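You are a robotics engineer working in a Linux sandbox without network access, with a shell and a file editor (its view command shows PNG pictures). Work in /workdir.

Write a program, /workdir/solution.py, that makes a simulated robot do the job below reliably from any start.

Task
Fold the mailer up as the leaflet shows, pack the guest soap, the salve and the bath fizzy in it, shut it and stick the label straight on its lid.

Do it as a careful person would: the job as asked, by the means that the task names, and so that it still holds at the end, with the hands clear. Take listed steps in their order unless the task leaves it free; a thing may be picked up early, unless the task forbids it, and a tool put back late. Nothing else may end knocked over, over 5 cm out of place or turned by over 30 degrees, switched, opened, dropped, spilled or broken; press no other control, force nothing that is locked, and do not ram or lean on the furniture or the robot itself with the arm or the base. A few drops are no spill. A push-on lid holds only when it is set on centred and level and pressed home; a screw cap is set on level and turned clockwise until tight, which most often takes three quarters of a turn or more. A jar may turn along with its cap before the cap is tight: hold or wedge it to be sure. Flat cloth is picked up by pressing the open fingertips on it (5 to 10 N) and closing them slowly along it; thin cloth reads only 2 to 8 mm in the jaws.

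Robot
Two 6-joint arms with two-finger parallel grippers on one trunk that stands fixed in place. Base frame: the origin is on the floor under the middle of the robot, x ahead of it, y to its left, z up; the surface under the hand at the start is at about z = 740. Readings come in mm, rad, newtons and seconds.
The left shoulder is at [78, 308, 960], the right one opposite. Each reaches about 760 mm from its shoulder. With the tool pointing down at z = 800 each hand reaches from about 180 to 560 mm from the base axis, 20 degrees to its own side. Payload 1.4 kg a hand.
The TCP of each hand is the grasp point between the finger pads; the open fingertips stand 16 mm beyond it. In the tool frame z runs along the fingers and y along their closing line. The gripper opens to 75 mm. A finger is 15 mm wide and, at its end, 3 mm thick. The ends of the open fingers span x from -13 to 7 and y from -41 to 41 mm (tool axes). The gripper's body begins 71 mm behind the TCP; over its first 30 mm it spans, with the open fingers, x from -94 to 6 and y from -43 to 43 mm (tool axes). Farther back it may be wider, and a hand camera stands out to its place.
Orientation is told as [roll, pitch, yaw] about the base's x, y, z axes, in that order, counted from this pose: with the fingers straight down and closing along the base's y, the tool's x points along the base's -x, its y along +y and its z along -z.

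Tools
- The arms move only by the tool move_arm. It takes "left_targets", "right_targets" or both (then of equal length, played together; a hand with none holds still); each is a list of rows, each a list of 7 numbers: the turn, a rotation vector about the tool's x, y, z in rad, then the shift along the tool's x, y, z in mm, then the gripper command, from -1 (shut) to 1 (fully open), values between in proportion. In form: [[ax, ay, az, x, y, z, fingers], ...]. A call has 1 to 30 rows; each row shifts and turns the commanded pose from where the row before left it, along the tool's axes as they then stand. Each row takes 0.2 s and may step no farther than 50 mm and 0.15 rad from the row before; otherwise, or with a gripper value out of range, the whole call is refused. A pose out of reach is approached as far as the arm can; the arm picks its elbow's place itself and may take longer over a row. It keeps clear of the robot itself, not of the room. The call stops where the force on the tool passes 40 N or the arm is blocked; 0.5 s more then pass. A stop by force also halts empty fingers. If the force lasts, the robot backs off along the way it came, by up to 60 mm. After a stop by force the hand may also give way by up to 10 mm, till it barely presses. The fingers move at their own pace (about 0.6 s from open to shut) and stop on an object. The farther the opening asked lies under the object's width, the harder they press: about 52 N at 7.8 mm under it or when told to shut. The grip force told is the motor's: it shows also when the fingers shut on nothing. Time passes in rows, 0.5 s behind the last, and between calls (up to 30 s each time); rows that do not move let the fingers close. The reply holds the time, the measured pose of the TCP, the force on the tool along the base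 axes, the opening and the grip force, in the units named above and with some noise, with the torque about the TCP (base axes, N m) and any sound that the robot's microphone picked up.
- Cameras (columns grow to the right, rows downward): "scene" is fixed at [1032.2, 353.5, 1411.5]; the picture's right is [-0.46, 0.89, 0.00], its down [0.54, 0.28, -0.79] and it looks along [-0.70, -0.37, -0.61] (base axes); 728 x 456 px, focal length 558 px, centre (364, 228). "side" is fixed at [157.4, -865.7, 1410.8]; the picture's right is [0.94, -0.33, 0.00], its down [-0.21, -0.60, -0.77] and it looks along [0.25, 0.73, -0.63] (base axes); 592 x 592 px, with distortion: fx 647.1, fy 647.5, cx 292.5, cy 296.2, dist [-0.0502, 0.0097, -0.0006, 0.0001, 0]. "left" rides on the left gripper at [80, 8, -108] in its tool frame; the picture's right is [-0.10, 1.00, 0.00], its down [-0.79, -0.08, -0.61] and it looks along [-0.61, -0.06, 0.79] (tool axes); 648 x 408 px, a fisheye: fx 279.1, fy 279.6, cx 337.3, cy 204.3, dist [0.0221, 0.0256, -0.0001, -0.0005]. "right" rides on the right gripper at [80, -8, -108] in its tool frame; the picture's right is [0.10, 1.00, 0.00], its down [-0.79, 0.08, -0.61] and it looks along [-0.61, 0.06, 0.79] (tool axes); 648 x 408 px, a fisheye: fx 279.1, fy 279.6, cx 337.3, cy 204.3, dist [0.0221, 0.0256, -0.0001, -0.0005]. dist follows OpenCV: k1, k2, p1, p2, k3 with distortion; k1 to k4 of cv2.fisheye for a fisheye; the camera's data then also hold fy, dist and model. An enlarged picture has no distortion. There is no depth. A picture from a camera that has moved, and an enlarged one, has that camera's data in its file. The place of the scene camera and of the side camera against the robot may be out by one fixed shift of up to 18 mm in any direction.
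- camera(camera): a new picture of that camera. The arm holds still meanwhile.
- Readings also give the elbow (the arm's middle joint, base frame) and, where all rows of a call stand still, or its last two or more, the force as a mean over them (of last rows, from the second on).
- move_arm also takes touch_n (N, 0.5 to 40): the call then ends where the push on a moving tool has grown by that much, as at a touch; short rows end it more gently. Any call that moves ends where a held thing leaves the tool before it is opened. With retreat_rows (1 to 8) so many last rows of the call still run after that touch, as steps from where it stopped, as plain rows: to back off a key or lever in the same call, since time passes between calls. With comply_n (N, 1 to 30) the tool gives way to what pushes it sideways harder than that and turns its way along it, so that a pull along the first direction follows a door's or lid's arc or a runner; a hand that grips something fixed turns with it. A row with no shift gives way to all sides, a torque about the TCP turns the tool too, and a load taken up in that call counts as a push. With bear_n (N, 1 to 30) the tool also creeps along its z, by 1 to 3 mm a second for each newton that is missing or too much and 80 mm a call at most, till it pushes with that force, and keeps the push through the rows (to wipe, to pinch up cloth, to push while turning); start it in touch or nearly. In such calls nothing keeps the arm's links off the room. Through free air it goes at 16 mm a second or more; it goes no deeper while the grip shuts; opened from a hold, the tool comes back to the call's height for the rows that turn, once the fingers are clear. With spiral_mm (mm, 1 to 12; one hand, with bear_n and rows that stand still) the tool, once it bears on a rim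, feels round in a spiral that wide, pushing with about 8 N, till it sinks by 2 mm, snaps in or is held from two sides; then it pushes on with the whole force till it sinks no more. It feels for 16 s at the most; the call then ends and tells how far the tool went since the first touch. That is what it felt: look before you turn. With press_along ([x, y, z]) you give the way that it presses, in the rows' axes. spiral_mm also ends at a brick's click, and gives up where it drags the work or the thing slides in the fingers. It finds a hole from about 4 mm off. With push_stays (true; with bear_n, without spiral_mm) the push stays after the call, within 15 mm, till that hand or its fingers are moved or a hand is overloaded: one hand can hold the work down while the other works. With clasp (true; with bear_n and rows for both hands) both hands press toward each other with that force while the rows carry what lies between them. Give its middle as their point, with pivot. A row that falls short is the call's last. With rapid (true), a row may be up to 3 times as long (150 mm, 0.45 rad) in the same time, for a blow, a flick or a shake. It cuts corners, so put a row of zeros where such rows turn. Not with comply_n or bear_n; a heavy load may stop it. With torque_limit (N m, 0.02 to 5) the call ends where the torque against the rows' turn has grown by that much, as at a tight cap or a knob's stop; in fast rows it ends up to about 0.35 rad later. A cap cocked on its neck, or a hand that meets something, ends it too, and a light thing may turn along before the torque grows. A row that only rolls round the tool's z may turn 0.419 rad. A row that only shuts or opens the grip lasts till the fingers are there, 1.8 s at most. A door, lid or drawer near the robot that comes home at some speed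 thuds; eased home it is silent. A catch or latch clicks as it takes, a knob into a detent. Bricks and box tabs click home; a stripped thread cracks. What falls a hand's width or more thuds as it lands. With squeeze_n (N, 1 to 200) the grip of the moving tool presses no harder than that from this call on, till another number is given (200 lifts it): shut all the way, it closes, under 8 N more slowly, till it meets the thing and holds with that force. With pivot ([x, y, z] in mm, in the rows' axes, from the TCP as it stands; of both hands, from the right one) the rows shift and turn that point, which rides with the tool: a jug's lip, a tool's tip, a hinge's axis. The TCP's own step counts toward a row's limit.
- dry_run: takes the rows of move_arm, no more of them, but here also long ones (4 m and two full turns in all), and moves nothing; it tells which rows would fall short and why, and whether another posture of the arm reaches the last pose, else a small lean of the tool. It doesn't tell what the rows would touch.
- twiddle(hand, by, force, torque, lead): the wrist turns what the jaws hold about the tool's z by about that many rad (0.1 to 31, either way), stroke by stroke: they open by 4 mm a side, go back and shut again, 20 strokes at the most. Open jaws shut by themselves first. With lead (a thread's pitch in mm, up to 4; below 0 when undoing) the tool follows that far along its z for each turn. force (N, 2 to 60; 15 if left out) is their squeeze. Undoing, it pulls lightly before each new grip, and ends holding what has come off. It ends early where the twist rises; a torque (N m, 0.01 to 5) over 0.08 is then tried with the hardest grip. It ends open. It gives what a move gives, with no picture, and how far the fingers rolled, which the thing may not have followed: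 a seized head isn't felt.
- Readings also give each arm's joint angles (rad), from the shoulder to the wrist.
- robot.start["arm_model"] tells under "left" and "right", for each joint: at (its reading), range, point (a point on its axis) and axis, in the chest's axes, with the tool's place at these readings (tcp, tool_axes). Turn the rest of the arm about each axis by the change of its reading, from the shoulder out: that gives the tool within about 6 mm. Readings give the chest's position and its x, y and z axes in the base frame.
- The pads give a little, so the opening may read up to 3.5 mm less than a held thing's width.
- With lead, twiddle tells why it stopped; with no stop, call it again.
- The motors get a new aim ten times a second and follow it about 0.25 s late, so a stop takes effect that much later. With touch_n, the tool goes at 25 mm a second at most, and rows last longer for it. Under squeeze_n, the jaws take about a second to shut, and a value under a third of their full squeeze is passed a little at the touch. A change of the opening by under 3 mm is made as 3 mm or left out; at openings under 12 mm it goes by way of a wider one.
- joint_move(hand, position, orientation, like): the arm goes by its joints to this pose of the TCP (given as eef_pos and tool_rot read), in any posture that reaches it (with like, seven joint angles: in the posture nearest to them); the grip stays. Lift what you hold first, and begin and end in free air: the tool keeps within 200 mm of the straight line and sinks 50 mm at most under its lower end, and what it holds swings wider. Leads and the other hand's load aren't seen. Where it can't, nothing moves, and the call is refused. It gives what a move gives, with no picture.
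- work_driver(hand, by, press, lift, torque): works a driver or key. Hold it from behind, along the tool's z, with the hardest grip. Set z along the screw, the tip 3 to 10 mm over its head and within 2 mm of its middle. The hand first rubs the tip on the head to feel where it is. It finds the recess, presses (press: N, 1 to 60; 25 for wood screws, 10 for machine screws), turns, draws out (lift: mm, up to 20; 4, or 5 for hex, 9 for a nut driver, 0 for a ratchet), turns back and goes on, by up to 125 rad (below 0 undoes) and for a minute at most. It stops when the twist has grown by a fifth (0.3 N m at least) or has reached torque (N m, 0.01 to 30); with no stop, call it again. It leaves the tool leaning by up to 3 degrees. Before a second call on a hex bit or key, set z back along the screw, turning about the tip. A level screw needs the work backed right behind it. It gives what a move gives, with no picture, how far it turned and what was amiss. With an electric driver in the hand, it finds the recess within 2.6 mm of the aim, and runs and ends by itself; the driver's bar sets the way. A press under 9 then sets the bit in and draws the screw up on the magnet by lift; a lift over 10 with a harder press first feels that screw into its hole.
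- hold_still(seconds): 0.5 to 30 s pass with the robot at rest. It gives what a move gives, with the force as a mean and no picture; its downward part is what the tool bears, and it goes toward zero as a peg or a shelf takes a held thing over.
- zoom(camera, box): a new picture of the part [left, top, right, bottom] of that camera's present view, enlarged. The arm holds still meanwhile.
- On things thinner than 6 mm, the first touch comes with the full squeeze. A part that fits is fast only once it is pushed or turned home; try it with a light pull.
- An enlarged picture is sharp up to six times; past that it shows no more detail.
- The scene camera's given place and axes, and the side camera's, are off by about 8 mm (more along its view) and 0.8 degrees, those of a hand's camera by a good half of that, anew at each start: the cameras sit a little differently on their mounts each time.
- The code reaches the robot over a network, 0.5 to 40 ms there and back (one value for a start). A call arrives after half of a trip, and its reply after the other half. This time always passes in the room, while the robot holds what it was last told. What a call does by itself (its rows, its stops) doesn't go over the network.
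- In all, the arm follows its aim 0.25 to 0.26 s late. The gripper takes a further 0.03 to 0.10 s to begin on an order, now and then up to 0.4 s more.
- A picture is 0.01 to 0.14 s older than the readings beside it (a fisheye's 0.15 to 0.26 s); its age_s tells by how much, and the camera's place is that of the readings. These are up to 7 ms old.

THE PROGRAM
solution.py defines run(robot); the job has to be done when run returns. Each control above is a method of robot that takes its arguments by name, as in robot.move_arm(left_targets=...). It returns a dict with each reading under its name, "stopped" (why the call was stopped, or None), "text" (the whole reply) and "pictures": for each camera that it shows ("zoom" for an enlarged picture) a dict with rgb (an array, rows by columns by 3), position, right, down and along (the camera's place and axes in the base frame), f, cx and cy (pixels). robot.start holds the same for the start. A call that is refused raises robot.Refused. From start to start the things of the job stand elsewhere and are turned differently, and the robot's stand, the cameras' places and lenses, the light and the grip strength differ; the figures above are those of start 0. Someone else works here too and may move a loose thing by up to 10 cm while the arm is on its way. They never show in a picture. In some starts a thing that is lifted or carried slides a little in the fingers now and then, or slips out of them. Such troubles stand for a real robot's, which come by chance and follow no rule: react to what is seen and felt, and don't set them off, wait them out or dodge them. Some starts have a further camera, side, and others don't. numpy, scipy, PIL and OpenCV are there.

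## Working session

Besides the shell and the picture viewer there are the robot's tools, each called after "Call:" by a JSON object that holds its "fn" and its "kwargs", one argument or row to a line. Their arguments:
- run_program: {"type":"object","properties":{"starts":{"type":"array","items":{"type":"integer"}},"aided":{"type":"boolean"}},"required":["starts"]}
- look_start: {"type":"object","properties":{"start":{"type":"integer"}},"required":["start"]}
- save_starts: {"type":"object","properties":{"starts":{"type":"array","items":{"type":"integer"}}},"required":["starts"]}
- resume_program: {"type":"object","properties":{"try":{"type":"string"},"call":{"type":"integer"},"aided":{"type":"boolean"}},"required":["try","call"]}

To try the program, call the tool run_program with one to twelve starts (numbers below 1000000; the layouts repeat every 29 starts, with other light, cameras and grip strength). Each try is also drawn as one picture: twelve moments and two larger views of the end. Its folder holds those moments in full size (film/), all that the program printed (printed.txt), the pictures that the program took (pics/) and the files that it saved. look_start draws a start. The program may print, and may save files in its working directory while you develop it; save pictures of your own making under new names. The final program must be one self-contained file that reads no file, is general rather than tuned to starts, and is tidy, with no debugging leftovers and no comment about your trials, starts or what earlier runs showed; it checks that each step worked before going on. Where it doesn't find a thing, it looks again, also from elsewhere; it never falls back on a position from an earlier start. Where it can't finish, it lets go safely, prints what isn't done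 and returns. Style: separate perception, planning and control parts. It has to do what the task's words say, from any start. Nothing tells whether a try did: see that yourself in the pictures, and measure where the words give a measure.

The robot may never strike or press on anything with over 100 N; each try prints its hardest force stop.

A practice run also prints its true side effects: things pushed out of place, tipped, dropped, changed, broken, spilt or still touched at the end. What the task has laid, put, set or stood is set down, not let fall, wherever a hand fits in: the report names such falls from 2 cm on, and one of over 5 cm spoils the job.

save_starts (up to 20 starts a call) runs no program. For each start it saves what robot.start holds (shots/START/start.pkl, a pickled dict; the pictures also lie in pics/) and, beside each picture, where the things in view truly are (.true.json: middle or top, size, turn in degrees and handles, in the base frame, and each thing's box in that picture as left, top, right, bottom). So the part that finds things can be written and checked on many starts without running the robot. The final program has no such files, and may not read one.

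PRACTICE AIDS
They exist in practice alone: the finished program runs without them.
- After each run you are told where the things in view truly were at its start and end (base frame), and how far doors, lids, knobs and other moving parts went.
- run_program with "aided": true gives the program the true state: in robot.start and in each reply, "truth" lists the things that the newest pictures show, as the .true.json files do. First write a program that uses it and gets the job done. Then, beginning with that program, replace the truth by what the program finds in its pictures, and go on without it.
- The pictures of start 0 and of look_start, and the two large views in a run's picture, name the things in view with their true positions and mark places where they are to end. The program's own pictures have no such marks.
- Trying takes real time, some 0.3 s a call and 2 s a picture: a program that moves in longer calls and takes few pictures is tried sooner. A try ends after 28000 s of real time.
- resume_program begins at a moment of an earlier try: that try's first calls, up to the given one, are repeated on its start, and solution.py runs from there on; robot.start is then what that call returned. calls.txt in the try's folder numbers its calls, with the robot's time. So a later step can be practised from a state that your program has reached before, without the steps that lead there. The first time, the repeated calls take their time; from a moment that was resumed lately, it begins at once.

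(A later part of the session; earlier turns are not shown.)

```bash
cd /workdir && cat src/45_folds.py src/50_control.py src/60_job.py
```

```text
# The strokes below are laid out in the box frame for the right hand; `for_hand` mirrors them.

class Waypoint:
    """Where a hand is to be, how far open, and with what force (N) it is to push there.

    With `finger`, the position is that of the inner face of the finger that lies in that direction.
    """

    def __init__(self, position, heading, lean=(0, 0), opening=0.0, force=(0, 0, 0), finger=None):
        self.pose = grip(position, heading, lean)
        if finger is not None:
            self.pose = self.pose @ pose((0, -np.sign(self.pose[:3, 1] @ finger) * opening / 2, 0))
        self.opening = opening
        self.force = np.array(force, float)

    def but(self, shift=(0, 0, 0), back=0.0, **changes):
        """A copy that is shifted, drawn back along the fingers, or otherwise changed."""
        result = copy.copy(self)
        vars(result).update(changes)
        result.pose = pose(shift) @ result.pose @ pose((0, 0, -back))
        return result

    def against(self, direction, newtons=0.0):
        """A copy whose fingertips' foremost corner in that direction, not their middle, is there."""
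        reach = np.abs(np.asarray(direction) @ self.pose[:3, :2]) @ (TIP_WIDTH / 2, TIP_THICKNESS)
        return self.but(-reach * np.asarray(direction), force=newtons * np.asarray(direction))


def for_hand(hand, stroke):
    if hand == "right":
        return stroke
    flip = np.diag([-1.0, 1.0, 1.0, 1.0])
    return [step.but(pose=flip @ step.pose @ MIRROR, force=flip[:3, :3] @ step.force) for step in stroke]


def pushing_panel(name, spot, angles, heading, lean, newtons=0.0):
    """Shut fingertips on the outer face of a panel, at a spot given as in the flat blank."""
    frame = panel_frames(angles)[name]
    return Waypoint(apply(frame, (*spot, 0)), heading, lean).against(frame[:3, 2], newtons)


def pin_down(spot, heading, lean, height=110):
    """A fingertip comes down on the flat card and keeps it from sliding."""
    touch = Waypoint((*spot, CARD), heading, lean).against(DOWN)
    return [touch.but((0, 0, height)), touch.but((0, 0, 6)), touch.but(force=18 * DOWN)]


def lift_edge(edge, outward, heading, length, degrees):
    """One finger presses against a flat panel's cut edge and, by friction, bends it up a little."""
    outward = np.array([*outward, 0.0])
    touch = Waypoint((*edge, 0), heading, 12 * outward[:2], FORK, finger=outward)
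    beside = touch.but(5 * outward)
    stroke = [beside.but((0, 0, 60)), beside.but((0, 0, 6)), beside.but((0, 0, -0.7)),
              touch.but((0, 0, -0.7), force=-2 * outward)]
    for angle in np.linspace(0, degrees, 5):
        along = cosd(angle) * outward - sind(angle) * DOWN
        stroke.append(touch.but(length * (along - outward), force=-THRUST * along))
    return stroke + [touch.but(12 * outward - length * sind(degrees) * DOWN)]


def holding_flap(wall, flap, slant, x=107.0):
    """Fingers that pinch the right flap; at no slant they come from the side, at 90 from the top."""
    spot = np.array([x, 175, CARD / 2])
    frames = panel_frames({"back": wall, "right flap": flap})
    flat = Waypoint(spot, -90, (90, 0), force=frames["back"][:3, 2] * wall / 40)
    return flat.but(pose=frames["right flap"] @ turn_about(spot, (0, 0, 1), slant) @ flat.pose)


def scoop_flap():
    """One finger goes in under the bent-up flap."""
    def fork(x, z, lean):
        return Waypoint((x, 175, z), -90, (lean, 0), FORK, finger=RIGHTWARD)

    return [fork(146, 20, 25), fork(143, 3, 35), fork(124, 3, 38), fork(112, 11, 40), fork(103, 16, 40)]


def plan_heave(room, box, wall):
    """The hold on the flap that carries the back wall farthest on from this angle.

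    Returns its slant, the flap's angle at the start, and the wall's and the flap's at the end.
    """
    def usable(angle, flaps, slant):
        return next((flap for flap in flaps
                     if room.margin("right", box @ holding_flap(angle, flap, slant).pose) > 9), None)

    for end in np.arange(OVERFOLD, wall + 20, -4):
        for slant in range(-10, 61, 4):
            last = usable(end, range(40 if end < 90 else 8, -1, -8), slant)
            first = None if last is None else usable(wall, range(50 if wall < 15 else 15, 66, 5), slant)
            if first is not None:
                return slant, first, end, last
    raise Failure("the lid's flap is out of reach")


def fold_front_wall():
    def fork(angle, radius, lean):
        frame = panel_frames({"front": angle})["front"]
        return Waypoint(apply(frame, (60, -56.5 - radius, 0)), 0, (0, -lean), FORK,
                        frame[:3, 2] * angle / 55, FORWARD)

    stroke = [fork(15, 72, 15), fork(2.5, 66, 18), fork(3.5, 47, 18)]
    return stroke + [fork(a, 44, np.interp(a, (60, 100), (18, 0))) for a in np.linspace(20, OVERFOLD, 9)]


def fold_ear(wall, wall_angle):
    """The stroke that pushes an ear round, and the one that leaves it."""
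    name = f"right {wall} ear"
    y, first, last = {"front": (-84, (-45, 30, -5), (0, 16, 0)),
                      "back": (84, (-70, 39, 3), (-120, 49, -32))}[wall]

    def push(angle):
        heading, *lean = (np.interp(angle, (-25, OVERFOLD), ends) for ends in zip(first, last))
        return pushing_panel(name, (133, y), {wall: wall_angle + 5 * sind(angle + 30), name: angle},
                             heading, lean, max(angle, 0) / 170)

    clear = push(50).but((0, 0, 30), back=30)
    return ([push(-25).but((25, -15, 60)), *map(push, np.linspace(-25, OVERFOLD, 9))],
            [push(110), push(80), push(55), clear, clear.but((30, 0, 50))])


def over_wing(angle, radius):
    return 98 + radius * cosd(angle), -18, radius * sind(angle)


def raise_wing():
    """One finger goes in under the wing's bent-up end and curls it, so that it stays well up."""
    def fork(angle, radius, lean):
        return Waypoint(over_wing(angle, radius), -90, lean, 55, finger=RIGHTWARD)

    return [fork(10, 130, (12, 0)), fork(1.5, 127, (14, 0)), fork(1.5, 112, (20, 0)), fork(8, 102, (28, 0)),
            fork(20, 94, (30, -8)), fork(38, 85, (28, -15)), fork(58, 78, (20, -20)),
            fork(38, 100, (20, -15)), fork(35, 128, (15, -10)), fork(50, 165, (15, -10))]


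def roll_wing():
    """The inner finger pushes the wing upright and over; both then straddle the double wall."""
    def lead(position, lean, opening=0.0):
        return Waypoint(position, -90, (lean, -21), opening, finger=-RIGHTWARD)

    arcs = [(42, 165, 20), (20, 122, 32), (25, 94, 38), (40, 85, 36), (58, 79, 30), (78, 76, 24),
            (98, 76, 16), (112, 78, 8)]
    down = [(57, 70, 30), (55, 64, 60), (55, 42, 56), (57, 22, 48), (72, 18, 30), (84, 18, 17), (95, 18, 0)]
    return ([lead(over_wing(angle, radius), lean) for angle, radius, lean in arcs]
            + [lead((x, -18, z), 0, opening) for x, z, opening in down])


# ======================================================================================
# Control
# ======================================================================================

def read_tip(reply, hand):
    """A hand's fingertip pose as its motors tell it."""
    roll, pitch, yaw = reply[f"{hand}_tool_rot"]
    axes = (rotation((0, 0, yaw)) @ rotation((0, pitch, 0)) @ rotation((roll, 0, 0))
            @ np.diag([-1.0, 1.0, -1.0]))
    return pose(reply[f"{hand}_eef_pos"], axes) @ pose(TIP_FROM_TCP)


class Rig:
    """Moves the hands to true poses and takes pictures whose cameras stand at true poses."""

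    ROW_SECONDS, ROW_TURN, ROWS_PER_CALL = 0.2, 0.13, 30

    def __init__(self, robot):
        self.robot = robot
        self.readings = {k: v for k, v in robot.start.items() if k != "pictures"}
        self.lenses = {name: View(picture) for name, picture in robot.start["pictures"].items()}
        self.fixed = {name: np.eye(4) for name in self.lenses if name not in HANDS}
        self.command = {hand: self.read(hand) for hand in HANDS}
        self.opening = {hand: FULL_GAP for hand in HANDS}
        self.models = {hand: ArmModel(hand, inverse(self.read(hand)) @ self.lenses[hand].pose)
                       for hand in HANDS}

    def read(self, hand):
        return read_tip(self.readings, hand)

    def tip(self, hand):
        return self.models[hand].true_pose(self.read(hand))

    def aim(self, hand):
        return self.models[hand].true_pose(self.command[hand])

    def gap(self, hand):
        return self.readings[f"{hand}_finger_gap"]

    def force(self, hand):
        return np.array(self.readings[f"{hand}_contact_force"])

    def note(self, reply):
        self.readings.update({k: v for k, v in reply.items() if k != "pictures"})
        return reply["stopped"]

    def camera_pose(self, camera):
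        if camera in HANDS:
            return self.models[camera].camera_on(self.tip(camera))
        return self.fixed[camera] @ self.lenses[camera].pose

    def look(self, camera, points=None):
        """A new picture; with points, an enlarged one that just holds them."""
        lens = self.lenses[camera]
        told = self.read(camera) @ self.models[camera].mount if camera in HANDS else lens.pose
        true = self.camera_pose(camera)
        if points is None:
            view = View(self.robot.camera(camera=camera)["pictures"][camera])
        else:
            pixels = lens.pixels(apply(lens.pose @ inverse(true), points))
            low = np.clip(pixels.min(0), 0, lens.size - 24)
            high = np.clip(pixels.max(0), low + 24, lens.size)
            box = [int(v) for v in (*low, *high)]
            view = View(self.robot.zoom(camera=camera, box=box)["pictures"]["zoom"])
        view.pose = true @ inverse(told) @ view.pose
        return view

    def wait(self, seconds=0.5):
        self.note(self.robot.hold_still(seconds=seconds))

    def move(self, paths, speed=150.0, **options):
        """Play a list of (true pose, opening) for one hand or both; returns why it stopped."""
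        aims = {hand: [] for hand in paths}
        last = {hand: (self.aim(hand), self.opening[hand]) for hand in paths}
        for index in range(max(map(len, paths.values()))):
            goal = {hand: path[min(index, len(path) - 1)] for hand, path in paths.items()}
            spans = np.array([separation(last[hand][0], goal[hand][0]) for hand in paths])
            count = max(1, int(np.ceil((spans / (speed * self.ROW_SECONDS, self.ROW_TURN)).max())))
            for hand in paths:
                (start, was), (end, opening) = last[hand], goal[hand]
                aims[hand] += [(within_reach(hand, self.models[hand].read_pose(blend(start, end, share))),
                                was + share * (opening - was))
                               for share in np.arange(1, count + 1) / count]
            last = goal
        for first in range(0, len(next(iter(aims.values()))), self.ROWS_PER_CALL):
            stopped = self.play({hand: rows[first:first + self.ROWS_PER_CALL]
                                 for hand, rows in aims.items()}, **options)
            if stopped:
                return stopped
        return None

    def play(self, aims, **options):
        """One call of move_arm through these (read pose, opening) rows."""
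        trails, targets = {}, {}
        for hand, rows in aims.items():
            trails[hand] = [self.command[hand]] + [aim for aim, _ in rows]
            tcps = [tip @ pose(-TIP_FROM_TCP) for tip in trails[hand]]
            steps = [inverse(a) @ b for a, b in zip(tcps, tcps[1:])]
            targets[f"{hand}_targets"] = [
                [*rotation_vector(step[:3, :3]).tolist(), *step[:3, 3].tolist(),
                 float(np.clip(2 * opening / FULL_GAP - 1, -1, 1))]
                for step, (_, opening) in zip(steps, rows)]
        stopped = self.note(self.robot.move_arm(**targets, **options))
        for hand, rows in aims.items():
            self.command[hand], self.opening[hand] = rows[-1]
            if stopped:
                self.command[hand], row = nearest_on(trails[hand], self.read(hand))
                self.opening[hand] = rows[row][1]
                if "now the measured one" in stopped:
                    self.command[hand] = self.read(hand)
        return stopped


def nearest_on(trail, reached):
    """The pose on a trail of poses that lies nearest to the reached one, and its row."""
    shares = np.linspace(0, 1, 21)
    candidates = [(blend(a, b, share), row)
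                  for row, (a, b) in enumerate(zip(trail, trail[1:])) for share in shares]
    return min(candidates, key=lambda c: np.hypot(*np.multiply(separation(c[0], reached), (1, 100))))


# ======================================================================================
# The job
# ======================================================================================

class Job:
    def __init__(self, robot):
        self.rig = Rig(robot)
        self.box = None
        self.angles = {}

    def travel(self, goals, opening=0.0):
        rig = self.rig
        paths = {hand: [(p, opening) for p in swing(hand, rig.aim(hand), goal)]
                 for hand, goal in goals.items()}
        return rig.move(paths, 200)

    def survey(self):
        rig = self.rig
        self.travel({hand: rest_pose(hand) for hand in HANDS})
        blank, score = find_blank([rig.look(camera) for camera in rig.lenses])
        sightings = []
        for hand in HANDS:
            for goal in survey_poses(hand, blank):
                self.travel({hand: goal})
                rig.wait()
                seen = locate_camera(rig.look(hand), blank)
                if seen is not None:
                    sightings.append((hand, rig.read(hand), seen))
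            self.travel({hand: rest_pose(hand)})
        self.box, error = calibrate(rig.models, sightings, blank)
        self.sightings = sightings
        print("survey", round(score, 2), len(sightings), round(error, 2), place_of(self.box).round(1))
        corners = apply(self.box, [(x, y, 0) for x in (-230, 230) for y in (-130, 280)])
        for camera in rig.fixed:
            view = rig.look(camera, corners)
            seen = locate_camera(view, self.box)
            if seen is not None:
                rig.fixed[camera] = self.box @ seen @ inverse(view.pose)
```

```bash
cd /workdir && cat sim.py des.py tmp/d1.py tmp/d2.py tmp/d3.py
```

```text
"""Local stand-in for the robot, for designing motions."""
import mujoco, numpy as np, cv2, pickle
import lib
from lib import *
def v3(v): return ' '.join(f'{x/1000:.5f}' for x in np.ravel(v))
def quat(R): q=np.zeros(4); mujoco.mju_mat2Quat(q,np.ascontiguousarray(R).ravel()); return ' '.join(map(str,q))
def boxg(name,lo,hi,ex=''): lo,hi=np.array(lo,float),np.array(hi,float); return f'<geom name="{name}" type="box" pos="{v3((lo+hi)/2)}" size="{v3(abs(hi-lo)/2)}" {ex}/>'
def cap(name,a,b,r,t='capsule'): return f'<geom name="{name}" type="{t}" fromto="{v3([a,b])}" size="{r/1000}"/>'
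class Refused(Exception): pass
class Sim:
    Refused=Refused
    def __init__(s,box=(370,-60,-90),k=0.8e-3,keep=0.59,mu=(1.0,0.8,0.5),feeder=None,tray=None,err=0,seed=0,angles=None,stick=1,goods=None,leaf=None):
        rng=np.random.default_rng(seed); A=[]; W=[]; ACT=[]; EQ=[]; s.keep=keep
        s.off={h:rng.normal(size=3)*err*np.array([1,1,.4]) for h in HANDS}
        fr=np.radians([.2,.25,.2,.35,.25,.4])*JOINT_STIFFNESS*stick
        for h in HANDS:
            m=SIDE[h]; n=h[0].upper()
            links=[SHOULDER*(1,m,1)+s.off[h],(20,0,0),(0,0,264),(-60,0,245),(0,0,74.3),(0,0,0)]
            ax=[(0,0,m),(0,1,0),(0,1,0),(0,1,0),(m,0,0),(0,0,m)]
            G=['',cap(n+'upper',(0,0,30),(0,0,264),36),cap(n+'fore',(-60,0,30),(-60,0,215),30)+cap(n+'j4',(-60,-38,245),(-60,38,245),31,'cylinder'),cap(n+'j5',(-30,0,74.3),(-85,0,74.3),30,'cylinder'),cap(n+'wrist',(0,0,-28),(0,0,30),28.5,'cylinder'),
               cap(n+'cyl',(0,0,32),(0,0,80),28.5,'cylinder')+boxg(n+'body',(-50,-43,80),(50,43,100))+boxg(n+'cam',(116,-14-8*m,36),(144,14-8*m,66),'group="3"')+cap(n+'camarm',(25,-8*m,50),(116,-8*m,45),6).replace('/>',' group="3"/>')]
            b=''; G[1:4]=[g.replace('/>',' group="4"/>') for g in G[1:4]]
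            for j in range(6):
                b+=f'<body name="{n}{j}" pos="{v3(links[j])}" gravcomp="1" childclass="r{n}"><inertial pos="0 0 {[0,.13,.12,.04,0,.07][j]}" mass="{[.3,1.4,1,.45,.4,.5][j]}" diaginertia=".002 .002 .001"/><joint name="{n}{j}" axis="{" ".join(map(str,ax[j]))}" damping="{JOINT_STIFFNESS[j]*.06}" armature="{.03 if j<3 else .005}" frictionloss="{fr[j]}" solreffriction=".004 1" solimpfriction=".999 .9999 .001"/>{G[j]}'
                ACT.append(f'<position joint="{n}{j}" kp="{JOINT_STIFFNESS[j]}"/>')
            for f in (-1,1):
                b+=f'<body pos="{v3(TIP_FROM_WRIST)}" gravcomp="1"><inertial pos="0 0 -.05" mass=".08" diaginertia="1e-4 1e-4 1e-4"/><joint name="{n}f{f}" type="slide" axis="0 {f} 0" range="0 .0375" limited="true" damping="500" armature="2"/>'
                lev=[(0,-6,6,2.5),(29,-27,8,7.5),(57,-50,9.5,19),(70,-89,10,24),(82,-89,11,24)]
                for i,(a,c) in enumerate(zip(lev,lev[1:])):
                    A.append(f'<mesh name="{n}m{f}{i}" vertex="{v3([(x,f*y,-u) for u,x0,x1,t in(a,c) for x in(x0,x1) for y in(0,t if x==x1 or u<40 else t*.7)])}"/>')
                    b+=f'<geom name="{n}fin{i}{"+" if f>0 else "-"}" type="mesh" mesh="{n}m{f}{i}"/>'
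                b+=''.join(f'<geom name="{n}fin0{i}{"+" if f>0 else "-"}" size=".0012" pos="{v3((x,f*1.0,-u))}"/>' for i,(x,u) in enumerate(((-4,5),(4,5),(-17,19),(5,19))))
                b+='</body>'; ACT.append(f'<position joint="{n}f{f}" kp="13300" forcerange="-30 52" forcelimited="true"/>')
            EQ.append(f'<joint joint1="{n}f1" joint2="{n}f-1" solref=".004 1"/>'); W.append(b+'</body>'*6)
        s.k={}
        def body(name):
            p=PANELS[name]; o=p.outline.copy(); j=''
            hs=[(c,1) for c in PANELS.values() if c.parent==name]+([(p,-1)] if p.parent else [])
            for c,sg in hs:
                out=np.cross([0,0,1],c.axis)[:2]; on=abs((p.outline-c.hinge[:2])@out)<.01
                if 'top' not in name: o[on]-=sg*out*(1.5 if sg<0 or name=='bottom' else 0)
                if sg<0: s.k[name]=k*np.ptp(p.outline[on]@c.axis[:2])
            A.append(f'<mesh name="{name}" vertex="{v3([(*q,z) for q in o for z in(0,3)])}"/>')
            if p.parent: j=f'<joint name="{name}" pos="{v3(p.hinge)}" axis="{v3(p.axis*1000)}" stiffness="{s.k[name]}" damping="{s.k[name]*.03}" armature="1e-4" frictionloss=".003" range="-.09 2.44" limited="true" solreflimit=".004 1" solimplimit=".99 .999 .001" solreffriction=".004 1" solimpfriction=".999 .9999 .001"/>'
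            head=f'<body name="{name}">{j}' if p.parent else f'<body name="bottom" pos="{v3([*box[:2],740])}" euler="0 0 {np.radians(box[2])}"><joint type="free" armature="0"/>'
            return head+f'<geom name="{name}" type="mesh" mesh="{name}" density="170" friction="{mu[2]}" rgba=".16 .45 .46 1"/>'+''.join(body(n) for n,c in PANELS.items() if c.parent==name)+'</body>'
        W.append(body('bottom'))
        W.append(f'<geom name="table" type="plane" size="2 2 1" pos="0 0 .74" friction="{mu[1]}" rgba=".75 .6 .38 1"/>'+boxg('beam',(-100,-440,790),(160,440,855),'group="4" rgba=".2 .2 .22 1"'))
        feeder=feeder or (box[0]+130,box[1]-340,-90); leaf=leaf or box[0]+300
        W.append(f'<body pos="{v3([*feeder[:2],740])}" euler="0 0 {np.radians(feeder[2])}">'+boxg('feeder',(-60,-59,0),(60,59,75),'group="4" rgba=".25 .25 .3 1"')+boxg('label',(-30,-83,74.5),(30,7,75.5),'group="4" rgba="1 1 1 1"')+'</body>')
        W.append(f'<body pos="{v3([leaf,box[1],740])}" euler="0 .4 0">'+boxg('leaflet',(0,-220,0),(3,220,300),'group="4" rgba=".9 .9 .9 1"')+'</body>')
        for i,g in enumerate(goods or []):
            W.append(f'<body name="good{i}" pos="{v3(g[:3])}" euler="0 0 {np.radians(g[3])}"><freejoint/><geom name="good{i}" friction=".5" rgba=".9 .6 .6 1" '+('type="box" size=".035 .024 .012" mass=".08"' if i==0 else 'type="cylinder" size=".024 .011" mass=".04"')+'/></body>')
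        cl=''.join(f'<default class="r{n}"><geom contype="{a}" conaffinity="{b}" friction="{mu[0]}" rgba="{c} 1"/></default>' for n,a,b,c in(('L',2,5,'.36 .3 .36'),('R',4,3,'.3 .3 .32')))
        s.m=mujoco.MjModel.from_xml_string(f'<mujoco><compiler angle="radian"/><option timestep=".002" integrator="implicitfast" cone="elliptic" impratio="10"><flag multiccd="enable"/></option><default><geom solref=".004 1" solimp=".99 .999 .001" contype="1" conaffinity="7"/>{cl}</default><asset>{"".join(A)}</asset><worldbody>{"".join(W)}</worldbody><equality>{"".join(EQ)}</equality><actuator>{"".join(ACT)}</actuator></mujoco>')
        s.d=mujoco.MjData(s.m); s.names=[n for n in PANELS if n!='bottom']; s.jid=np.array([s.m.joint(n).id for n in s.names]); s.adr=s.m.jnt_qposadr[s.jid]
        s.peak=np.zeros(len(s.names)); s.slow=s.peak.copy(); s.latched=set(); s.hits={}; s.cmd={}; s.g={}; s.notes=[]
        for n,a in (angles or {}).items(): i=s.names.index(n); s.d.qpos[s.adr[i]]=np.radians(a); s.peak[i]=a/keep; s.slow[i]=.12*a/keep
        for i,h in enumerate(HANDS):
            s.cmd[h]=rest_pose(h); s.g[h]=0; s.d.qpos[8*i:8*i+6]=s.d.ctrl[8*i:8*i+6]=s.ik(h,s.cmd[h])
        s.plastic(0); mujoco.mj_forward(s.m,s.d)
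        st=pickle.load(open('/workdir/shots/0/start.pkl','rb')); s.pic={c:st['pictures'][c] for c in('left','right','side')}
        s.mount={h:inverse(read_tip(st,h))@View(s.pic[h]).pose for h in HANDS}
        s.start=s.reply(); s.start['pictures']={c:s.picture(c,False) for c in s.pic}; s.film=[]
    def ik(s,h,p):
        q=joint_angles(h,p); m=joint_margin(h,p)
        if m<0.02: s.hits[f'LIMIT {h} {np.argmin(np.minimum(q-JOINT_LOW,JOINT_HIGH-q))+1}']=max(s.hits.get('LIMIT',0),round(-np.degrees(m),1))
        return np.clip(q,JOINT_LOW,JOINT_HIGH)-[0,0,0,0,np.pi/2,0]
    def angles(s): return dict(zip(s.names,np.degrees(s.d.qpos[s.adr])))
    def frame(s,n='bottom'): b=s.d.body(n); return pose(b.xpos*1000,b.xmat.reshape(3,3))
    def plastic(s,dt):
        a=np.degrees(s.d.qpos[s.adr]); s.peak=np.maximum(s.peak,a); s.slow+=np.maximum(.12*a*(a>15)-s.slow,0)*dt/3
        s.m.qpos_spring[s.adr]=np.radians(np.clip((s.peak-10)*.9,0,(s.keep-.12)*s.peak)+s.slow)
        for h in HANDS:
            i=[s.names.index(f'{h} {n}') for n in('outer','top','inner')]
            if abs(a[i[1:]].sum()-180)<4 and abs(a[i[0]]-90)<10: s.latched.add(h)
            if h in s.latched: s.m.qpos_spring[s.adr[i]]=np.pi/2; s.m.jnt_stiffness[s.jid[i]]=3; s.m.dof_damping[s.m.jnt_dofadr[s.jid[i]]]=.03
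    def step(s,c1,n):
        c0=s.d.ctrl.copy(); f=np.zeros(6)
        for k in range(n):
            s.d.ctrl[:]=c0+(c1-c0)*(k+1)/n; mujoco.mj_step(s.m,s.d,10); s.plastic(.02)
            if k%5==4:
                for i,(a,b) in enumerate(s.d.contact.geom):
                    if s.m.geom_contype[a]>1 or s.m.geom_contype[b]>1:
                        mujoco.mj_contactForce(s.m,s.d,i,f); key='/'.join(sorted(s.m.geom(g).name[:5] if 'fin' in s.m.geom(g).name else s.m.geom(g).name for g in(a,b))); s.hits[key]=max(s.hits.get(key,0),round(f[0],1))
    def reply(s):
        r={'stopped':None,'text':'','pictures':{},'clock':s.d.time}
        for i,h in enumerate(HANDS):
            q=s.d.qpos[8*i:8*i+6]+[0,0,0,0,np.pi/2,0]; t,P,D=arm_chain(q); tcp=as_right(h,t)@pose(-TIP_FROM_TCP); R=tcp[:3,:3]@np.diag([-1,1,-1.])
            r[h+'_eef_pos']=tcp[:3,3]; r[h+'_tool_rot']=[np.arctan2(R[2,1],R[2,2]),-np.arcsin(R[2,0]),np.arctan2(R[1,0],R[0,0])]
            r[h+'_finger_gap']=round(s.d.qpos[8*i+6:8*i+8].sum()*1000,1); r[h+'_grip_force']=abs(s.d.actuator_force[8*i+6])
            w=-np.linalg.lstsq(np.c_[np.cross(D,t[:3,3]-P)/1000,D],s.d.actuator_force[8*i:8*i+6],rcond=None)[0]
            r[h+'_contact_force']=w[:3]*(1,SIDE[h],1); r[h+'_ft_torque']=w[3:]
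            if np.linalg.norm(w[:3])>38: s.hits['FORCE '+h]=round(np.linalg.norm(w[:3]))
        return r
    def move_arm(s,left_targets=None,right_targets=None,squeeze_n=None,**o):
        T={'left':left_targets,'right':right_targets}; c=s.d.ctrl.copy()
        for k in range(len(left_targets or right_targets)):
            for i,h in enumerate(HANDS):
                if T[h]:
                    r=np.array(T[h][k]); assert np.linalg.norm(r[:3])<.15 and np.linalg.norm(r[3:6])<50,r
                    s.cmd[h]=s.cmd[h]@pose(-TIP_FROM_TCP)@pose(r[3:6],rotation(r[:3]))@pose(TIP_FROM_TCP)
                    c[8*i:8*i+6]=s.ik(h,s.cmd[h]); c[8*i+6:8*i+8]=(r[6]+1)*.01875-.004*(r[6]<=-1)
                    if squeeze_n: s.m.actuator_forcerange[8*i+6:8*i+8]=-min(squeeze_n,52),52
            s.step(c,10)
        s.step(c,15); return s.reply()
    def hold_still(s,seconds):
        s.step(s.d.ctrl.copy(),int(min(seconds,1)*50))
        for _ in range(int(max(seconds-1,0)*10)): s.plastic(.1)
        s.d.time+=max(seconds-1,0); return s.reply()
    def cast(s,P,rays,shape,own=False,room=1):
        n=len(rays); gid=np.zeros(n,np.int32); dist=np.zeros(n); nor=np.zeros(3*n); vec=np.ascontiguousarray(rays@P[:3,:3].T)
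        mujoco.mj_multiRay(s.m,s.d,P[:3,3]/1000,vec.ravel(),np.array([1,1,1,not own,room,0],np.uint8),1,-1,gid,dist,nor,n,5.)
        nor=nor.reshape(-1,3); sh=.72+.3*(nor@unit([-.45,.3,.8]))
        return (np.where(gid[:,None]<0,.5,s.m.geom_rgba[gid,:3]*sh[:,None]).clip(0,1)*255).reshape(*shape,3).astype(np.uint8),gid.reshape(shape)
    def picture(s,c,draw=True):
        p=dict(s.pic[c]); v=View(p); P=T=v.pose
        if c in HANDS: P=read_tip(s.reply(),c)@s.mount[c]; T=pose(s.off[c])@P
        p.update(position=P[:3,3],right=P[:3,0],down=P[:3,1],along=P[:3,2])
        if draw: p['rgb']=s.cast(T,v.local_rays(np.stack(np.meshgrid(*map(np.arange,v.size)),-1)),v.size[::-1],c in HANDS)[0]
        return p
    def camera(s,camera): return {'pictures':{camera:s.picture(camera)},'text':'','stopped':None}
    def snap(s,tag,views=((-60,35),),at=(20,0,60),span=230,px=300):
        ims=[]; B=on_table(*place_of(s.frame()))
        for az,el in views:
            z=-np.array([cosd(az)*cosd(el),sind(az)*cosd(el),sind(el)]); x=unit(np.cross(z,[0,0,1])); P=B@pose(np.array(at)-800*z,np.array([x,np.cross(z,x),z]).T)
            u,w=np.meshgrid(np.linspace(-1,1,px),np.linspace(-.8,.8,int(px*.8)))
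            im,g=s.cast(P,unit(np.c_[u.ravel()*span,w.ravel()*span,np.full(u.size,800)]),u.shape,room=0); b=s.m.geom_bodyid[g]
            im[1:,1:][(b[1:,1:]!=b[:-1,1:])|(b[1:,1:]!=b[1:,:-1])]=0; ims.append(im[:,:,::-1])
        im=np.ascontiguousarray(np.hstack(ims)); cv2.putText(im,tag,(4,14),0,.5,(255,255,255),1); s.film.append(im)
    def save(s,cols=3):
        f=s.film+[s.film[0]*0]*(-len(s.film)%cols); cv2.imwrite('/workdir/tmp/m.png',np.vstack([np.hstack(f[i:i+cols]) for i in range(0,len(f),cols)]))
    def report(s,tag,tips=False):
        ab=lambda n:''.join(w[0] for w in n.split()) if ' ' in n else n
        hits={k:v for k,v in s.hits.items() if v>0.2 and(tips==k[0] or 'fin0' not in k) or k[:3] in('LIM','FOR')}; s.hits={}
        return f"{tag} t{s.d.time:.0f} {place_of(s.frame()).round(1).tolist()} "+' '.join(f'{ab(k)}={v:.0f}' for k,v in s.angles().items() if abs(v)>2.5)+' | '+', '.join(f'{k} {v:g}' for k,v in hits.items())
"""design helpers"""
from sim import *
from scipy.optimize import differential_evolution
np.set_printoptions(suppress=True, linewidth=170, precision=1)
FLIP=np.diag([-1.,1,1,1])
def mir(h,p): return p if h=='right' else FLIP@p@MIRROR
class Geo:
    def __init__(s,box,**kw):
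        s.s=Sim(box=box,**kw); s.B=on_table(*box); m=s.s.m; m.geom_margin[m.geom_contype>1]=.03; m.opt.enableflags=0; m.opt.disableflags|=int(mujoco.mjtDisableBit.mjDSBL_MIDPHASE); m.body_margin[m.geom_bodyid[m.geom_contype>1]]=.03
        s.nm=[m.geom(i).name.rstrip('+-') for i in range(m.ngeom)]; s.q0=s.s.d.qpos.copy()
    def set(s,poses,angles):
        d=s.s.d; d.qpos[:]=s.q0; mg=99
        for i,h in enumerate(HANDS):
            if h in poses:
                p,g=poses[h]; p=s.B@p; d.qpos[8*i:8*i+6]=joint_angles(h,p)-[0,0,0,0,np.pi/2,0]; d.qpos[8*i+6:8*i+8]=g/2000; mg=min(mg,np.degrees(joint_margin(h,p)))
        for n,a in angles.items(): d.qpos[s.s.adr[s.s.names.index(n)]]=np.radians(a)
        mujoco.mj_kinematics(s.s.m,d); return mg
    def clear(s,poses,angles,ok=()):
        mg=s.set(poses,angles); m,d=s.s.m,s.s.d; mujoco.mj_collision(m,d); best=(30,''); ini=[h[0].upper() for h in poses]
        for (a,b),x in zip(d.contact.geom,d.contact.dist*1000):
            if x<best[0]:
                k=sorted((s.nm[a],s.nm[b]))
                if k[0][0] in ini and (k[1][0] in ini or k[1][0] not in 'LR') and not any(u in k[0] and v in k[1] for u,v in ok): best=(x,'/'.join(k))
        return min(best,(mg*1.5,'joint'))
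def search(geos,make,bounds,ok=(),seed=0,it=25,pop=8):
    def f(x,v=False):
        r=min((*g.clear(p,a,ok),i) for p,a in make(x) for i,g in enumerate(geos))
        return r if v else -r[0]
    r=differential_evolution(f,bounds,seed=seed,maxiter=it,popsize=pop,polish=False,tol=0); w=f(r.x,True)
    print(r.x.round(0),round(w[0],1),w[1:]); return r.x
WORK=[(380,-160,-90),(380,-10,-90)]; FLAT=[(290,-190,-90),(290,-10,-90),(335,-190,-90),(335,-10,-90)]
def margins(h,st,boxes):
    m,i,b=min((joint_margin(h,on_table(*b)@w.pose),i,b) for b in boxes for i,w in enumerate(for_hand(h,st)))
    return '' if m>.12 else f'!!margin {np.degrees(m):.0f} wp{i} {b} {np.degrees(joint_angles(h,on_table(*b)@for_hand(h,st)[i].pose)).round()}'
class D(Job):
    def __init__(s,**kw): s.sim=Sim(**kw); Job.__init__(s,s.sim); s.see(); s.views=((-90,8),(0,8)); s.at=(60,0,70); s.span=190; s.boxes=WORK
    def see(s): s.box=on_table(*place_of(s.sim.frame())); s.angles=s.sim.angles()
    def go(s,h,st,speed=50,**o): return s.rig.move({h:[(pushing(h,s.box@w.pose,s.box[:3,:3]@w.force),w.opening) for w in for_hand(h,st)]},speed,**o)
    def do(s,h,st,tag='',each=False,snaps=()):
        s.travel({h:s.box@for_hand(h,st)[0].pose},st[0].opening)
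        for i,w in enumerate(st):
            s.go(h,[w])
            if each and i>=each: print(' ',s.sim.report(f'{i}',h[0].upper()))
            if i in snaps or i-len(st) in snaps: s.sim.snap(f'{tag}{i}',s.views,s.at,s.span,250)
        if tag: print(s.sim.report(tag),margins(h,st,s.boxes))
        s.last=st[-1]; return st
    def rep(s,tag): print(s.sim.report(tag))
    def off(s,h,*shifts):
        s.go(h,[s.last.but(x,force=(0,0,0)) for x in shifts],100)
    def unpin(s,h,st): s.go(h,st[1::-1],100)
    def put(s,*b):
        a=s.sim.m.jnt_qposadr[s.sim.m.body('bottom').jntadr[0]]; s.sim.d.qpos[a:a+7]=[b[0]/1e3,b[1]/1e3,.74,cosd(b[2]/2),0,0,sind(b[2]/2)]; s.rig.wait(); s.see()
    def heave(s):
        s.see(); w,f=s.angles['back'],s.angles['right flap']; sl,f0,W,f1=plan_heave(s.room,s.box,w); print('heave',sl,f0,W,f1)
        slack=lambda w,f,g,x=107:holding_flap(w,f,sl,x).but(opening=g,force=np.zeros(3))
        if w>15: s.do('right',[slack(w,f0,60,160),slack(w,f0,60)])
        s.go('right',[slack(w,f0,14),slack(w,f0,0)])
        s.do('right',[holding_flap(a,b,sl) for a,b in np.linspace((w,f0),(W,f1),8)],'up',0,(-1,)); s.rig.wait(5)
        r=.57*W; g=min(f1,25) if f1>10 else 5
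        s.do('right',[slack(a,b,0) for a,b in np.linspace((W,f1),(r,g),5)]+[slack(r,g,40),slack(r,g,40,160)],'free')
    def rest(s,*hs): s.travel({h:rest_pose(h) for h in hs or HANDS})
def scene(box,feeder,leaf,tray=None,**kw):
    j=D(box=box,feeder=feeder,leaf=leaf,**{'k':1e-3,**kw}); j.room=Room(on_table(*feeder),on_table(*(tray or (450,box[1]+370,0))),on_table(leaf,box[1],-90),100); return j
import sys; sys.path.insert(0,'/workdir')
from des import *
geos=[Geo(b,feeder=(b[0]+60,b[1]-310,-90),leaf=620) for b in[(370,-170,-90),(370,0,-90),(370,170,-90)]]
ok=[('fin0',''),('fin1','ear'),('fin1','table'),('fin1','bottom'),('fin1','outer')]
for wall,end,other in(('back',1,{}),('front',-1,{'right back ear':80})):
  for hd in((-130,-50),(-60,30)):
    name=f'right {wall} ear'
    def make(x):
        out=[]
        for a in(-25,15,55,95,136):
            o=[np.interp(a,(-25,136),(x[i],x[i+3])) for i in range(3)]; A={'front':80,'back':80,'right flap':10,name:a,**other}
            p=pushing_panel(name,(133,end*84),A,o[0],o[1:]).pose; A[name]=max(a,0); out.append(({'right':(p,0)},A))
        return out
    print(wall,end=' '); search(geos,make,[hd,(0,55),(-35,20)]*2,ok=[o for o in ok if o[1]!='ear']+[('fin1',name)],it=25,pop=5)
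import sys; sys.path.insert(0,'/workdir')
from des import *
for x,y in((295,-170),(335,-20)):
  j=scene((x,y,-90),(x+130,y-320,-90),x+295); j.boxes=[(x,y,-90)]; j.views=((-90,15),(0,15))
  pin=j.do('left',pin_down((10,-20),0,(25,-8)))
  j.do('right',lift_edge((135,173),(1,0),-90,48,40),'lift')
  j.do('right',scoop_flap(),'take'); j.heave()
  j.unpin('left',pin); j.rest(); j.put(370,y,-90); j.boxes=[(370,y,-90)]
  pin=j.do('left',pin_down((50,-85),6,(18,-27)),'pin')
  while j.sim.angles()["back"]<74: j.heave()
j.sim.save(2)
import sys; sys.path.insert(0,'/workdir')
from des import *
j=scene((370,-60,-90),(450,-420,-90),620,angles={'back':80,'front':80,'right flap':10,'right front ear':80,'right back ear':78}); j.boxes=[(370,-60,-90),(370,170,-90)]; j.views=((-90,15),); j.at=(110,0,70); j.span=130
pin=j.do('left',pin_down((55,0),-10,(25,-10)),'pin')
j.do('right',lift_edge((218.5,0),(1,0),-90,80,30),'lift',0,(-2,))
j.do('right',raise_wing(),'raise',2,(4,6))
j.do('right',roll_wing(),'roll',1,(1,3,5,7,9,10,11,12,-1))
j.sim.save(4)
```

```bash
cd /workdir && cat exp/dev.py build.py last.sh exp/e15.py exp/e14.py; nproc; free -g
```

```text
import pickle, base64, zlib
np.set_printoptions(suppress=True, linewidth=170, precision=1)
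SHORT={'front wall':'front','back wall':'back','lid':'lid'}
def tname(n):
    n=n.replace('mailer ','')
    return SHORT.get(n,n.replace('wall top','top').replace(' wall','').replace('lid wing','flap').replace('lid ','').replace('tuck flap','tuck'))
def abbr(n): return ''.join(w[0] for w in n.split()) if ' ' in n else n
class Counter:
    def __init__(s,robot,n=0): s._r=robot; s.n=n; s.start=robot.start; s.Refused=robot.Refused; s.truth=robot.start.get('truth',[]); s.log=open('log.txt','w')
    def __getattr__(s,k):
        f=getattr(s._r,k)
        def g(**kw):
            r=f(**kw); s.n+=1
            if 'truth' in r: s.truth=r['truth']
            extra=[l for l in r['text'].split('\n') if not l.startswith(('left_','right_','clock','chest','left joints','right joints','taken','stops so far','hardest press')) and 'times;' not in l]
            if extra and k!='dry_run': say('   [%d]'%s.n,' | '.join(extra)[:220])
            return r
        return g
LOG=[]
def say(*a):
    LOG.append(' '.join(str(x) for x in a)); open('log.txt','w').write('\n'.join(LOG)+'\n')
print=say
def tangles(job): return {tname(t['name']):t['now'] for t in job.rig.robot.truth if 'now' in t}
def tbox(job):
    for t in job.rig.robot.truth:
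        if t['name']=='mailer': return np.array([*t['centre'],t['yaw'],t['tilt']])
def status(job,tag,hands=HANDS):
    r=job.rig
    say(tag,*[f"{h[0].upper()}{apply(inverse(job.box),r.tip(h)[:3,3])} F{(r.force(h)@job.box[:3,:3]).round(0)} g{r.gap(h)}" for h in hands],'|',' '.join(f'{abbr(k)}={v:.0f}' for k,v in tangles(job).items() if abs(v)>0.5),'| box',tbox(job))
NP=[0]
def peek(job,tag,at=(0,0,30),rad=150,cams=None):
    ims=[]
    for c in cams or job.rig.fixed:
        v=job.rig.look(c,None if c in HANDS else apply(job.box,np.array(at)+rad*np.r_[np.eye(3),-np.eye(3)]*[1,1,.6]))
        ims.append(cv2.resize(v.rgb,(int(v.size[0]*400/v.size[1]),400),interpolation=cv2.INTER_AREA))
    NP[0]+=1; cv2.imwrite(f'p{NP[0]:02d}_{tag}.png',np.hstack(ims)[:,:,::-1].astype(np.uint8))
def checkpoint(job,name):
    job.rig.wait(); r=job.rig
    lens={k:{**v.__dict__,'rgb':None} for k,v in r.lenses.items()}
    st=dict(n=r.robot.n,rig={k:v for k,v in r.__dict__.items() if k not in('robot','lenses','models')},lens=lens,models={h:m.__dict__ for h,m in r.models.items()},job={k:v for k,v in job.__dict__.items() if k!='rig'})
    pickle.dump(st,open(f'ck_{name}.pkl','wb')); say('CHECKPOINT',name,'call',r.robot.n)
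def make(cls,d): o=cls.__new__(cls); o.__dict__.update(d); return o
def begin(robot):
    if not STATE: return Job(Counter(robot))
    st=pickle.loads(zlib.decompress(base64.b64decode(STATE)))
    rig=make(Rig,st['rig']); rig.robot=Counter(robot,st['n']); rig.lenses={k:make(View,v) for k,v in st['lens'].items()}; rig.models={k:make(ArmModel,v) for k,v in st['models'].items()}
    job=make(Job,st['job']); job.rig=rig; return job
def fing(p,gap,toward):
    """pose such that the inner face of the finger on the `toward` side is at p's position"""
    s=np.sign(p[:3,1]@np.array(toward,float)); return p@pose((0,-s*gap/2,0))
def mv(job,speed=60,L=None,R=None,**kw):
    paths={}
    for h,pp in(('left',L),('right',R)):
        if pp is None: continue
        if not isinstance(pp,list): pp=[pp]
        g=job.rig.opening[h]; out=[]
        for p in pp:
            if isinstance(p,tuple): p,g=p
            m=joint_margin(h,job.box@p)
            if m<0.03: say('  !! margin',h,round(m,2),joint_angles(h,job.box@p).round(2).tolist())
            out.append((job.box@p,g))
        paths[h]=out
    return job.rig.move(paths,speed,**kw)
def tr(job,L=None,R=None,g=0):
    return job.travel({h:job.box@p for h,p in(('left',L),('right',R)) if p is not None},g)
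def refind(job):
    ps=[]
    for h in HANDS:
        v=job.rig.look(h); s=locate_camera(v,job.box)
        if s is not None: b=v.pose@inverse(s); ps.append(place_of(b)); say(' refind',h,place_of(b),round(b[2,3],1))
    job.box=on_table(*np.mean(ps,0))
REC=[]
_play=Rig.play
def play(self,aims,**o):
    r=_play(self,aims,**o)
    for h in aims: REC.append((h,self.command[h],self.read(h),self.force(h),np.array(self.readings[h+'_ft_torque']),r))
    pickle.dump(REC,open('rec.pkl','wb')); return r
Rig.play=play

def push(job,h,p,F): return inverse(job.box)@pushing(h,job.box@p,job.box[:3,:3]@np.array(F,float))
def anchor(job,h):
    r=job.rig; r.wait(); d=r.read(h)[:3,3]-r.command[h][:3,3]; z=r.command[h][:3,2]; r.command[h]=r.command[h].copy(); r.command[h][:3,3]+=z*(d@z); return round(float(d@z),1)
def tsee(job,name,cam='side'):
    c=apply(job.box,[*PANELS[name].outline.mean(0),10]); job.rig.look(cam,c+60*np.r_[np.eye(3),-np.eye(3)]); return tangles(job).get(name)
def edge_lift(job,h,name,pt,out,angs,force,lean,G,heading,side=0,speed=30,log=True):
    out=np.array([*out,0.]); lat=np.cross([0,0,1],out)
    def F(a,f,ex=0,z=0.5):
        fr=panel_frames(a)[name]; p=apply(fr,[*pt,0.5])+ex*out+[0,0,z-0.5]
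        return push(job,h,fing(grip(p,heading,(out*lean+lat*side)[:2]),G,out),-f*fr[:3,:3]@out)
    k='R' if h=='right' else 'L'
    tr(job,**{k:F({},0,5,50)},g=G); mv(job,80,**{k:F({},0,5,7)}); mv(job,25,**{k:F({},0,5,-0.7)})
    mv(job,25,**{k:[F({},2,0,-0.7),F({},force,0,0)]}); status(job,name+' push',[h])
    for a in angs:
        mv(job,speed,**{k:[F(b,force) for b in a]})
        if log: status(job,str(a[-1].values())[12:-1],[h])
    mv(job,100,**{k:[F(angs[-1][-1],0),F(angs[-1][-1],0,20,8)]}); status(job,'free',[h]); job.rig.wait(5); status(job,'wait',[])
    mv(job,100,**{k:F(angs[-1][-1],0,20,70)})
def dry(job,h,poses):
    r=job.rig; t=[p@pose(-TIP_FROM_TCP) for p in [r.command[h]]+poses]
    rows=[[*rotation_vector(s[:3,:3]).tolist(),*s[:3,3].tolist(),-1.] for s in(inverse(a)@b for a,b in zip(t,t[1:]))]
    return r.robot.dry_run(**{h+'_targets':rows})
def close(job,tag,cam,at,rad=15):
    v=job.rig.look(cam,apply(job.box,np.array(at)+rad*np.r_[np.eye(3),-np.eye(3)])); NP[0]+=1; cv2.imwrite(f'p{NP[0]:02d}_{tag}.png',v.rgb[:,:,::-1].astype(np.uint8))
import sys, glob, base64, zlib, pickle
# build.py [experiment.py [checkpoint.pkl]]
src=''.join(open(f).read() for f in sorted(glob.glob('/workdir/src/*.py')))
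open('/workdir/lib.py','w').write(src)
if len(sys.argv)>1:
    st=''
    if len(sys.argv)>2:
        raw=open(sys.argv[2],'rb').read(); st=base64.b64encode(zlib.compress(raw)).decode(); print('resume at call',pickle.loads(raw)['n'])
    src+=f'\nSTATE="{st}"\n'+open('/workdir/exp/dev.py').read()+open(sys.argv[1]).read()
else: src=src.rstrip()+'\n'
compile(src,'solution.py','exec'); open('/workdir/solution.py','w').write(src)
#!/bin/bash
# last.sh [cols] [width]: print log of the newest run, montage of its peeks in tmp/m.png
cd /workdir; D=$(ls -d runs/* | tail -1); echo $D $(date +%H:%M); cat $D/log.txt | cut -c1-230; tail -5 $D/printed.txt | cut -c1-200
ls $D/p[0-9]*.png >/dev/null 2>&1 && python3 mont.py tmp/m.png ${1:-2} ${2:-800} $D/p[0-9]*.png
def run(robot):
    job=begin(robot); rig=job.rig; box=job.box
    job.box=on_table(502,-438,-72)
    def tl(tag):
        t=[t for t in rig.robot.truth if t['name']=='label']
        say(tag,apply(inverse(job.box),rig.tip('right')[:3,3]),rig.gap('right'),*[(apply(inverse(job.box),k['centre']),k['yaw'],k['tilt'],k['size']) for k in t])
    def pk(tag,at): peek(job,tag,at,80); tl(tag)
    hd=max((0,180),key=lambda hd:joint_margin('right',job.box@grip((0,-30,75),hd,(0,-62)))); say(hd)
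    P=lambda y,z,l=62:grip((0,y,z),hd,(0,-l))
    tr(job,R=P(-75,130),g=30); mv(job,80,R=[P(-60,82)]); peek(job,'pre',cams=['right']); mv(job,40,R=[P(-33,74)]); pk('in',(0,-20,75))
    mv(job,40,R=[(P(-33,74),g) for g in (20,10,0,0,0)]); pk('shut',(0,-20,75))
    mv(job,30,R=P(-35,95)); pk('up20',(0,-20,75))
    mv(job,50,R=P(-45,160)); pk('up80',(0,-20,130)); peek(job,'held',cams=['right']); checkpoint(job,'label')
    job.box=box@pose((21,0,0))
    P=lambda y,z,l=52:grip((0,y,z),hd,(0,-l))
    tr(job,R=P(-33,130)); mv(job,50,R=P(-25,60)); pk('z60',(0,0,30))
    mv(job,30,R=P(-30,30)); pk('z30',(0,0,10)); mv(job,30,R=P(-33,16)); pk('z16',(0,0,10))
    mv(job,30,R=[(P(-33,16),14)]*3); pk('open',(0,0,10)); mv(job,20,R=P(-60,18)); pk('back',(0,0,10)); mv(job,80,R=P(-60,80)); pk('end',(0,0,10))
def run(robot):
    job=begin(robot); rig=job.rig
    G=40; l=12
    F=lambda y,z:(fing(grip((50,y,z),0,(0,-l)),G,(0,-1,0)),G)
    T=lambda:tangles(job).get('front'); e=-114.3
    def st(tag):
        p=inverse(job.box)@rig.tip('right'); s=np.sign(-p[1,1]); say(tag,apply(p,(0,s*G/2,0))[1:],(rig.force('right')@job.box[:3,:3])[1:].round(),T())
    mv(job,80,R=[F(e-6,25),F(e-6,6)]); mv(job,40,R=[F(e-5,-1)]); st('down'); close(job,'down','right',(50,e,3))
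    mv(job,40,R=[F(e+3,0),F(e+8,1)]); st('push'); close(job,'push','right',(50,e,3))
    for z in (3,4,5,6,7,9):
        mv(job,40,R=F(e+8,z)); st(z)
        if z in(4,6): close(job,f'z{z}','right',(50,e,3))
    for l,G,d in((12,40,20),(3,74,14),(25,30,12),(20,0,14),(35,0,10)):
        t=np.tan(np.radians(l)); z0=(3 if G else 2)*sind(l)-1.2; o=0 if G else -2.5
        mv(job,80,R=[F(e-8,25),F(e-8,25),F(e-8,6)]); mv(job,40,R=[F(e+o-4,z0),F(e+o+3,z0),F(e+o+d,z0+(d-3)*t*.8)]); st(f'push {l} {G} {d}')
        for z in (3,6,10): mv(job,40,R=F(e+o+d,z0+(d-3)*t*.8+z)); st(z)
2
               total        used        free      shared  buff/cache   available
Mem:               3           0           3           0           0           3
Swap:              0           0           0
```

```bash
cd /workdir && python3 - <<'E'
import re
s=open('src/45_folds.py').read()
i=s.index('def roll_wing')
s=s[:i]+'''def roll_wing():
    """The inner finger pushes the wing up and over; both then squeeze it into a double wall."""
    def lead(outer, bend, lean, opening, reach=34):
        frames = panel_frames({"right outer": outer, "right top": bend / 2, "right inner": bend / 2})
        return Waypoint(apply(frames["right inner"], (162 + reach, -18, 0)), -90, (lean, -21), opening,
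                        finger=-RIGHTWARD)

    return [lead(42, 0, 20, 0, 100), lead(20, 0, 32, 0, 58), lead(15, 25, 38, 0), lead(32, 38, 38, 0),
            lead(52, 55, 36, 20), lead(66, 80, 33, 46), lead(73, 100, 32, 48), lead(82, 108, 30, 44),
            lead(88, 120, 22, 40), lead(90, 140, 12, 31), lead(90, 160, 4, 20, 37), lead(90, 175, 0, 11, 40),
            lead(90, 180, 0, 0, 40).but((4, 0, 0))]


'''
open('src/45_folds.py','w').write(s)
E
python3 build.py; sed -i 's/(1,3,5,7,9,10,11,12,-1)/(2,4,5,6,7,8,9,10,-1)/' tmp/d3.py; python3 tmp/d3.py
```

```text
pin t7 [370.0, -60.0, -90.0] front=80 back=79 rfe=80 rbe=78 rf=10 |  
lift t15 [370.2, -60.0, -90.0] front=80 back=78 rfe=80 rbe=78 ri=13 rf=10 |  
  2 t18 [370.2, -60.1, -90.1] front=80 back=79 rfe=80 rbe=78 ri=13 rf=10 | Rfin0/right inner 2.2
  3 t18 [370.2, -60.0, -90.1] front=80 back=78 rfe=80 rbe=78 ri=19 rf=10 | Rfin0/right inner 5.7
  4 t19 [370.2, -60.0, -90.1] front=80 back=79 rfe=80 rbe=78 ro=3 rt=20 ri=26 rf=10 | Rfin0/right inner 5
  5 t20 [370.2, -60.0, -90.1] front=80 back=79 rfe=80 rbe=78 ro=12 rt=33 ri=33 rf=10 | Rfin0/right inner 1.8
  6 t21 [370.2, -60.0, -90.1] front=80 back=79 rfe=80 rbe=78 ro=26 rt=44 ri=42 rf=10 | Rfin0/right inner 1.3
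  7 t22 [370.3, -60.1, -90.1] front=80 back=79 rfe=80 rbe=78 ro=16 rt=27 ri=26 rf=10 | Rfin0/right inner 1
  8 t23 [370.3, -60.1, -90.1] front=80 back=79 rfe=80 rbe=78 ro=13 rt=25 ri=24 rf=10 | 
  9 t24 [370.3, -60.1, -90.1] front=80 back=79 rfe=80 rbe=78 ro=12 rt=25 ri=24 rf=10 | 
raise t24 [370.3, -60.1, -90.1] front=80 back=79 rfe=80 rbe=78 ro=12 rt=25 ri=24 rf=10 |  
  1 t27 [370.3, -60.2, -90.1] front=80 back=79 rfe=80 rbe=78 ro=12 rt=25 ri=24 rf=10 | 
  2 t28 [370.3, -60.2, -90.1] front=80 back=79 rfe=80 rbe=78 ro=12 rt=25 ri=24 rf=10 | 
  3 t29 [370.4, -60.2, -90.1] front=80 back=79 rfe=80 rbe=78 ro=23 rt=29 ri=28 rf=10 | Rfin0/right inner 0.3
  4 t30 [370.4, -60.2, -90.1] front=80 back=79 rfe=80 rbe=78 ro=41 rt=39 ri=37 rf=10 | Rfin0/right inner 1.3
  5 t31 [370.4, -60.2, -90.1] front=80 back=78 rfe=81 rbe=79 ro=53 rt=49 ri=45 rf=10 | Rfin0/right inner 1
  6 t32 [370.4, -60.0, -90.1] front=80 back=80 rfe=86 rbe=86 ro=36 rt=113 ri=4 rf=10 | Rfin0/right top 27.4, Rfin0/right inner 25.6, FORCE right 46
  7 t33 [370.6, -59.7, -90.0] front=83 back=84 rfe=105 rbe=105 ro=36 rt=125 ri=-5 rf=10 | Rfin0/right top 24.9, Rfin0/right inner 21.5, FORCE right 91
  8 t33 [370.9, -59.3, -90.0] front=86 back=86 rfe=140 rbe=140 ro=43 rt=123 ri=-3 rf=10 | Rfin0/right inner 69.6, FORCE right 106
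  9 t34 [371.1, -59.0, -89.9] front=85 back=85 rfe=140 rbe=140 ro=45 rt=86 ri=37 rf=10 | Rfin0/right inner 109.5, FORCE right 118
  10 t35 [371.4, -58.8, -89.9] front=84 back=84 rfe=140 rbe=140 ro=45 rt=88 ri=36 rf=10 | Rfin0/right inner 120.7, FORCE right 128
  11 t35 [371.6, -58.7, -89.8] front=84 back=84 rfe=140 rbe=140 ro=44 rt=94 ri=30 rf=10 | Rfin0/right inner 128.4, FORCE right 136
  12 t36 [371.7, -58.7, -89.7] front=83 back=83 rfe=140 rbe=140 ro=43 rt=101 ri=23 rf=10 | Rfin0/right inner 120.7, FORCE right 131
roll t36 [371.7, -58.7, -89.7] front=83 back=83 rfe=140 rbe=140 ro=43 rt=101 ri=23 rf=10 |  
```

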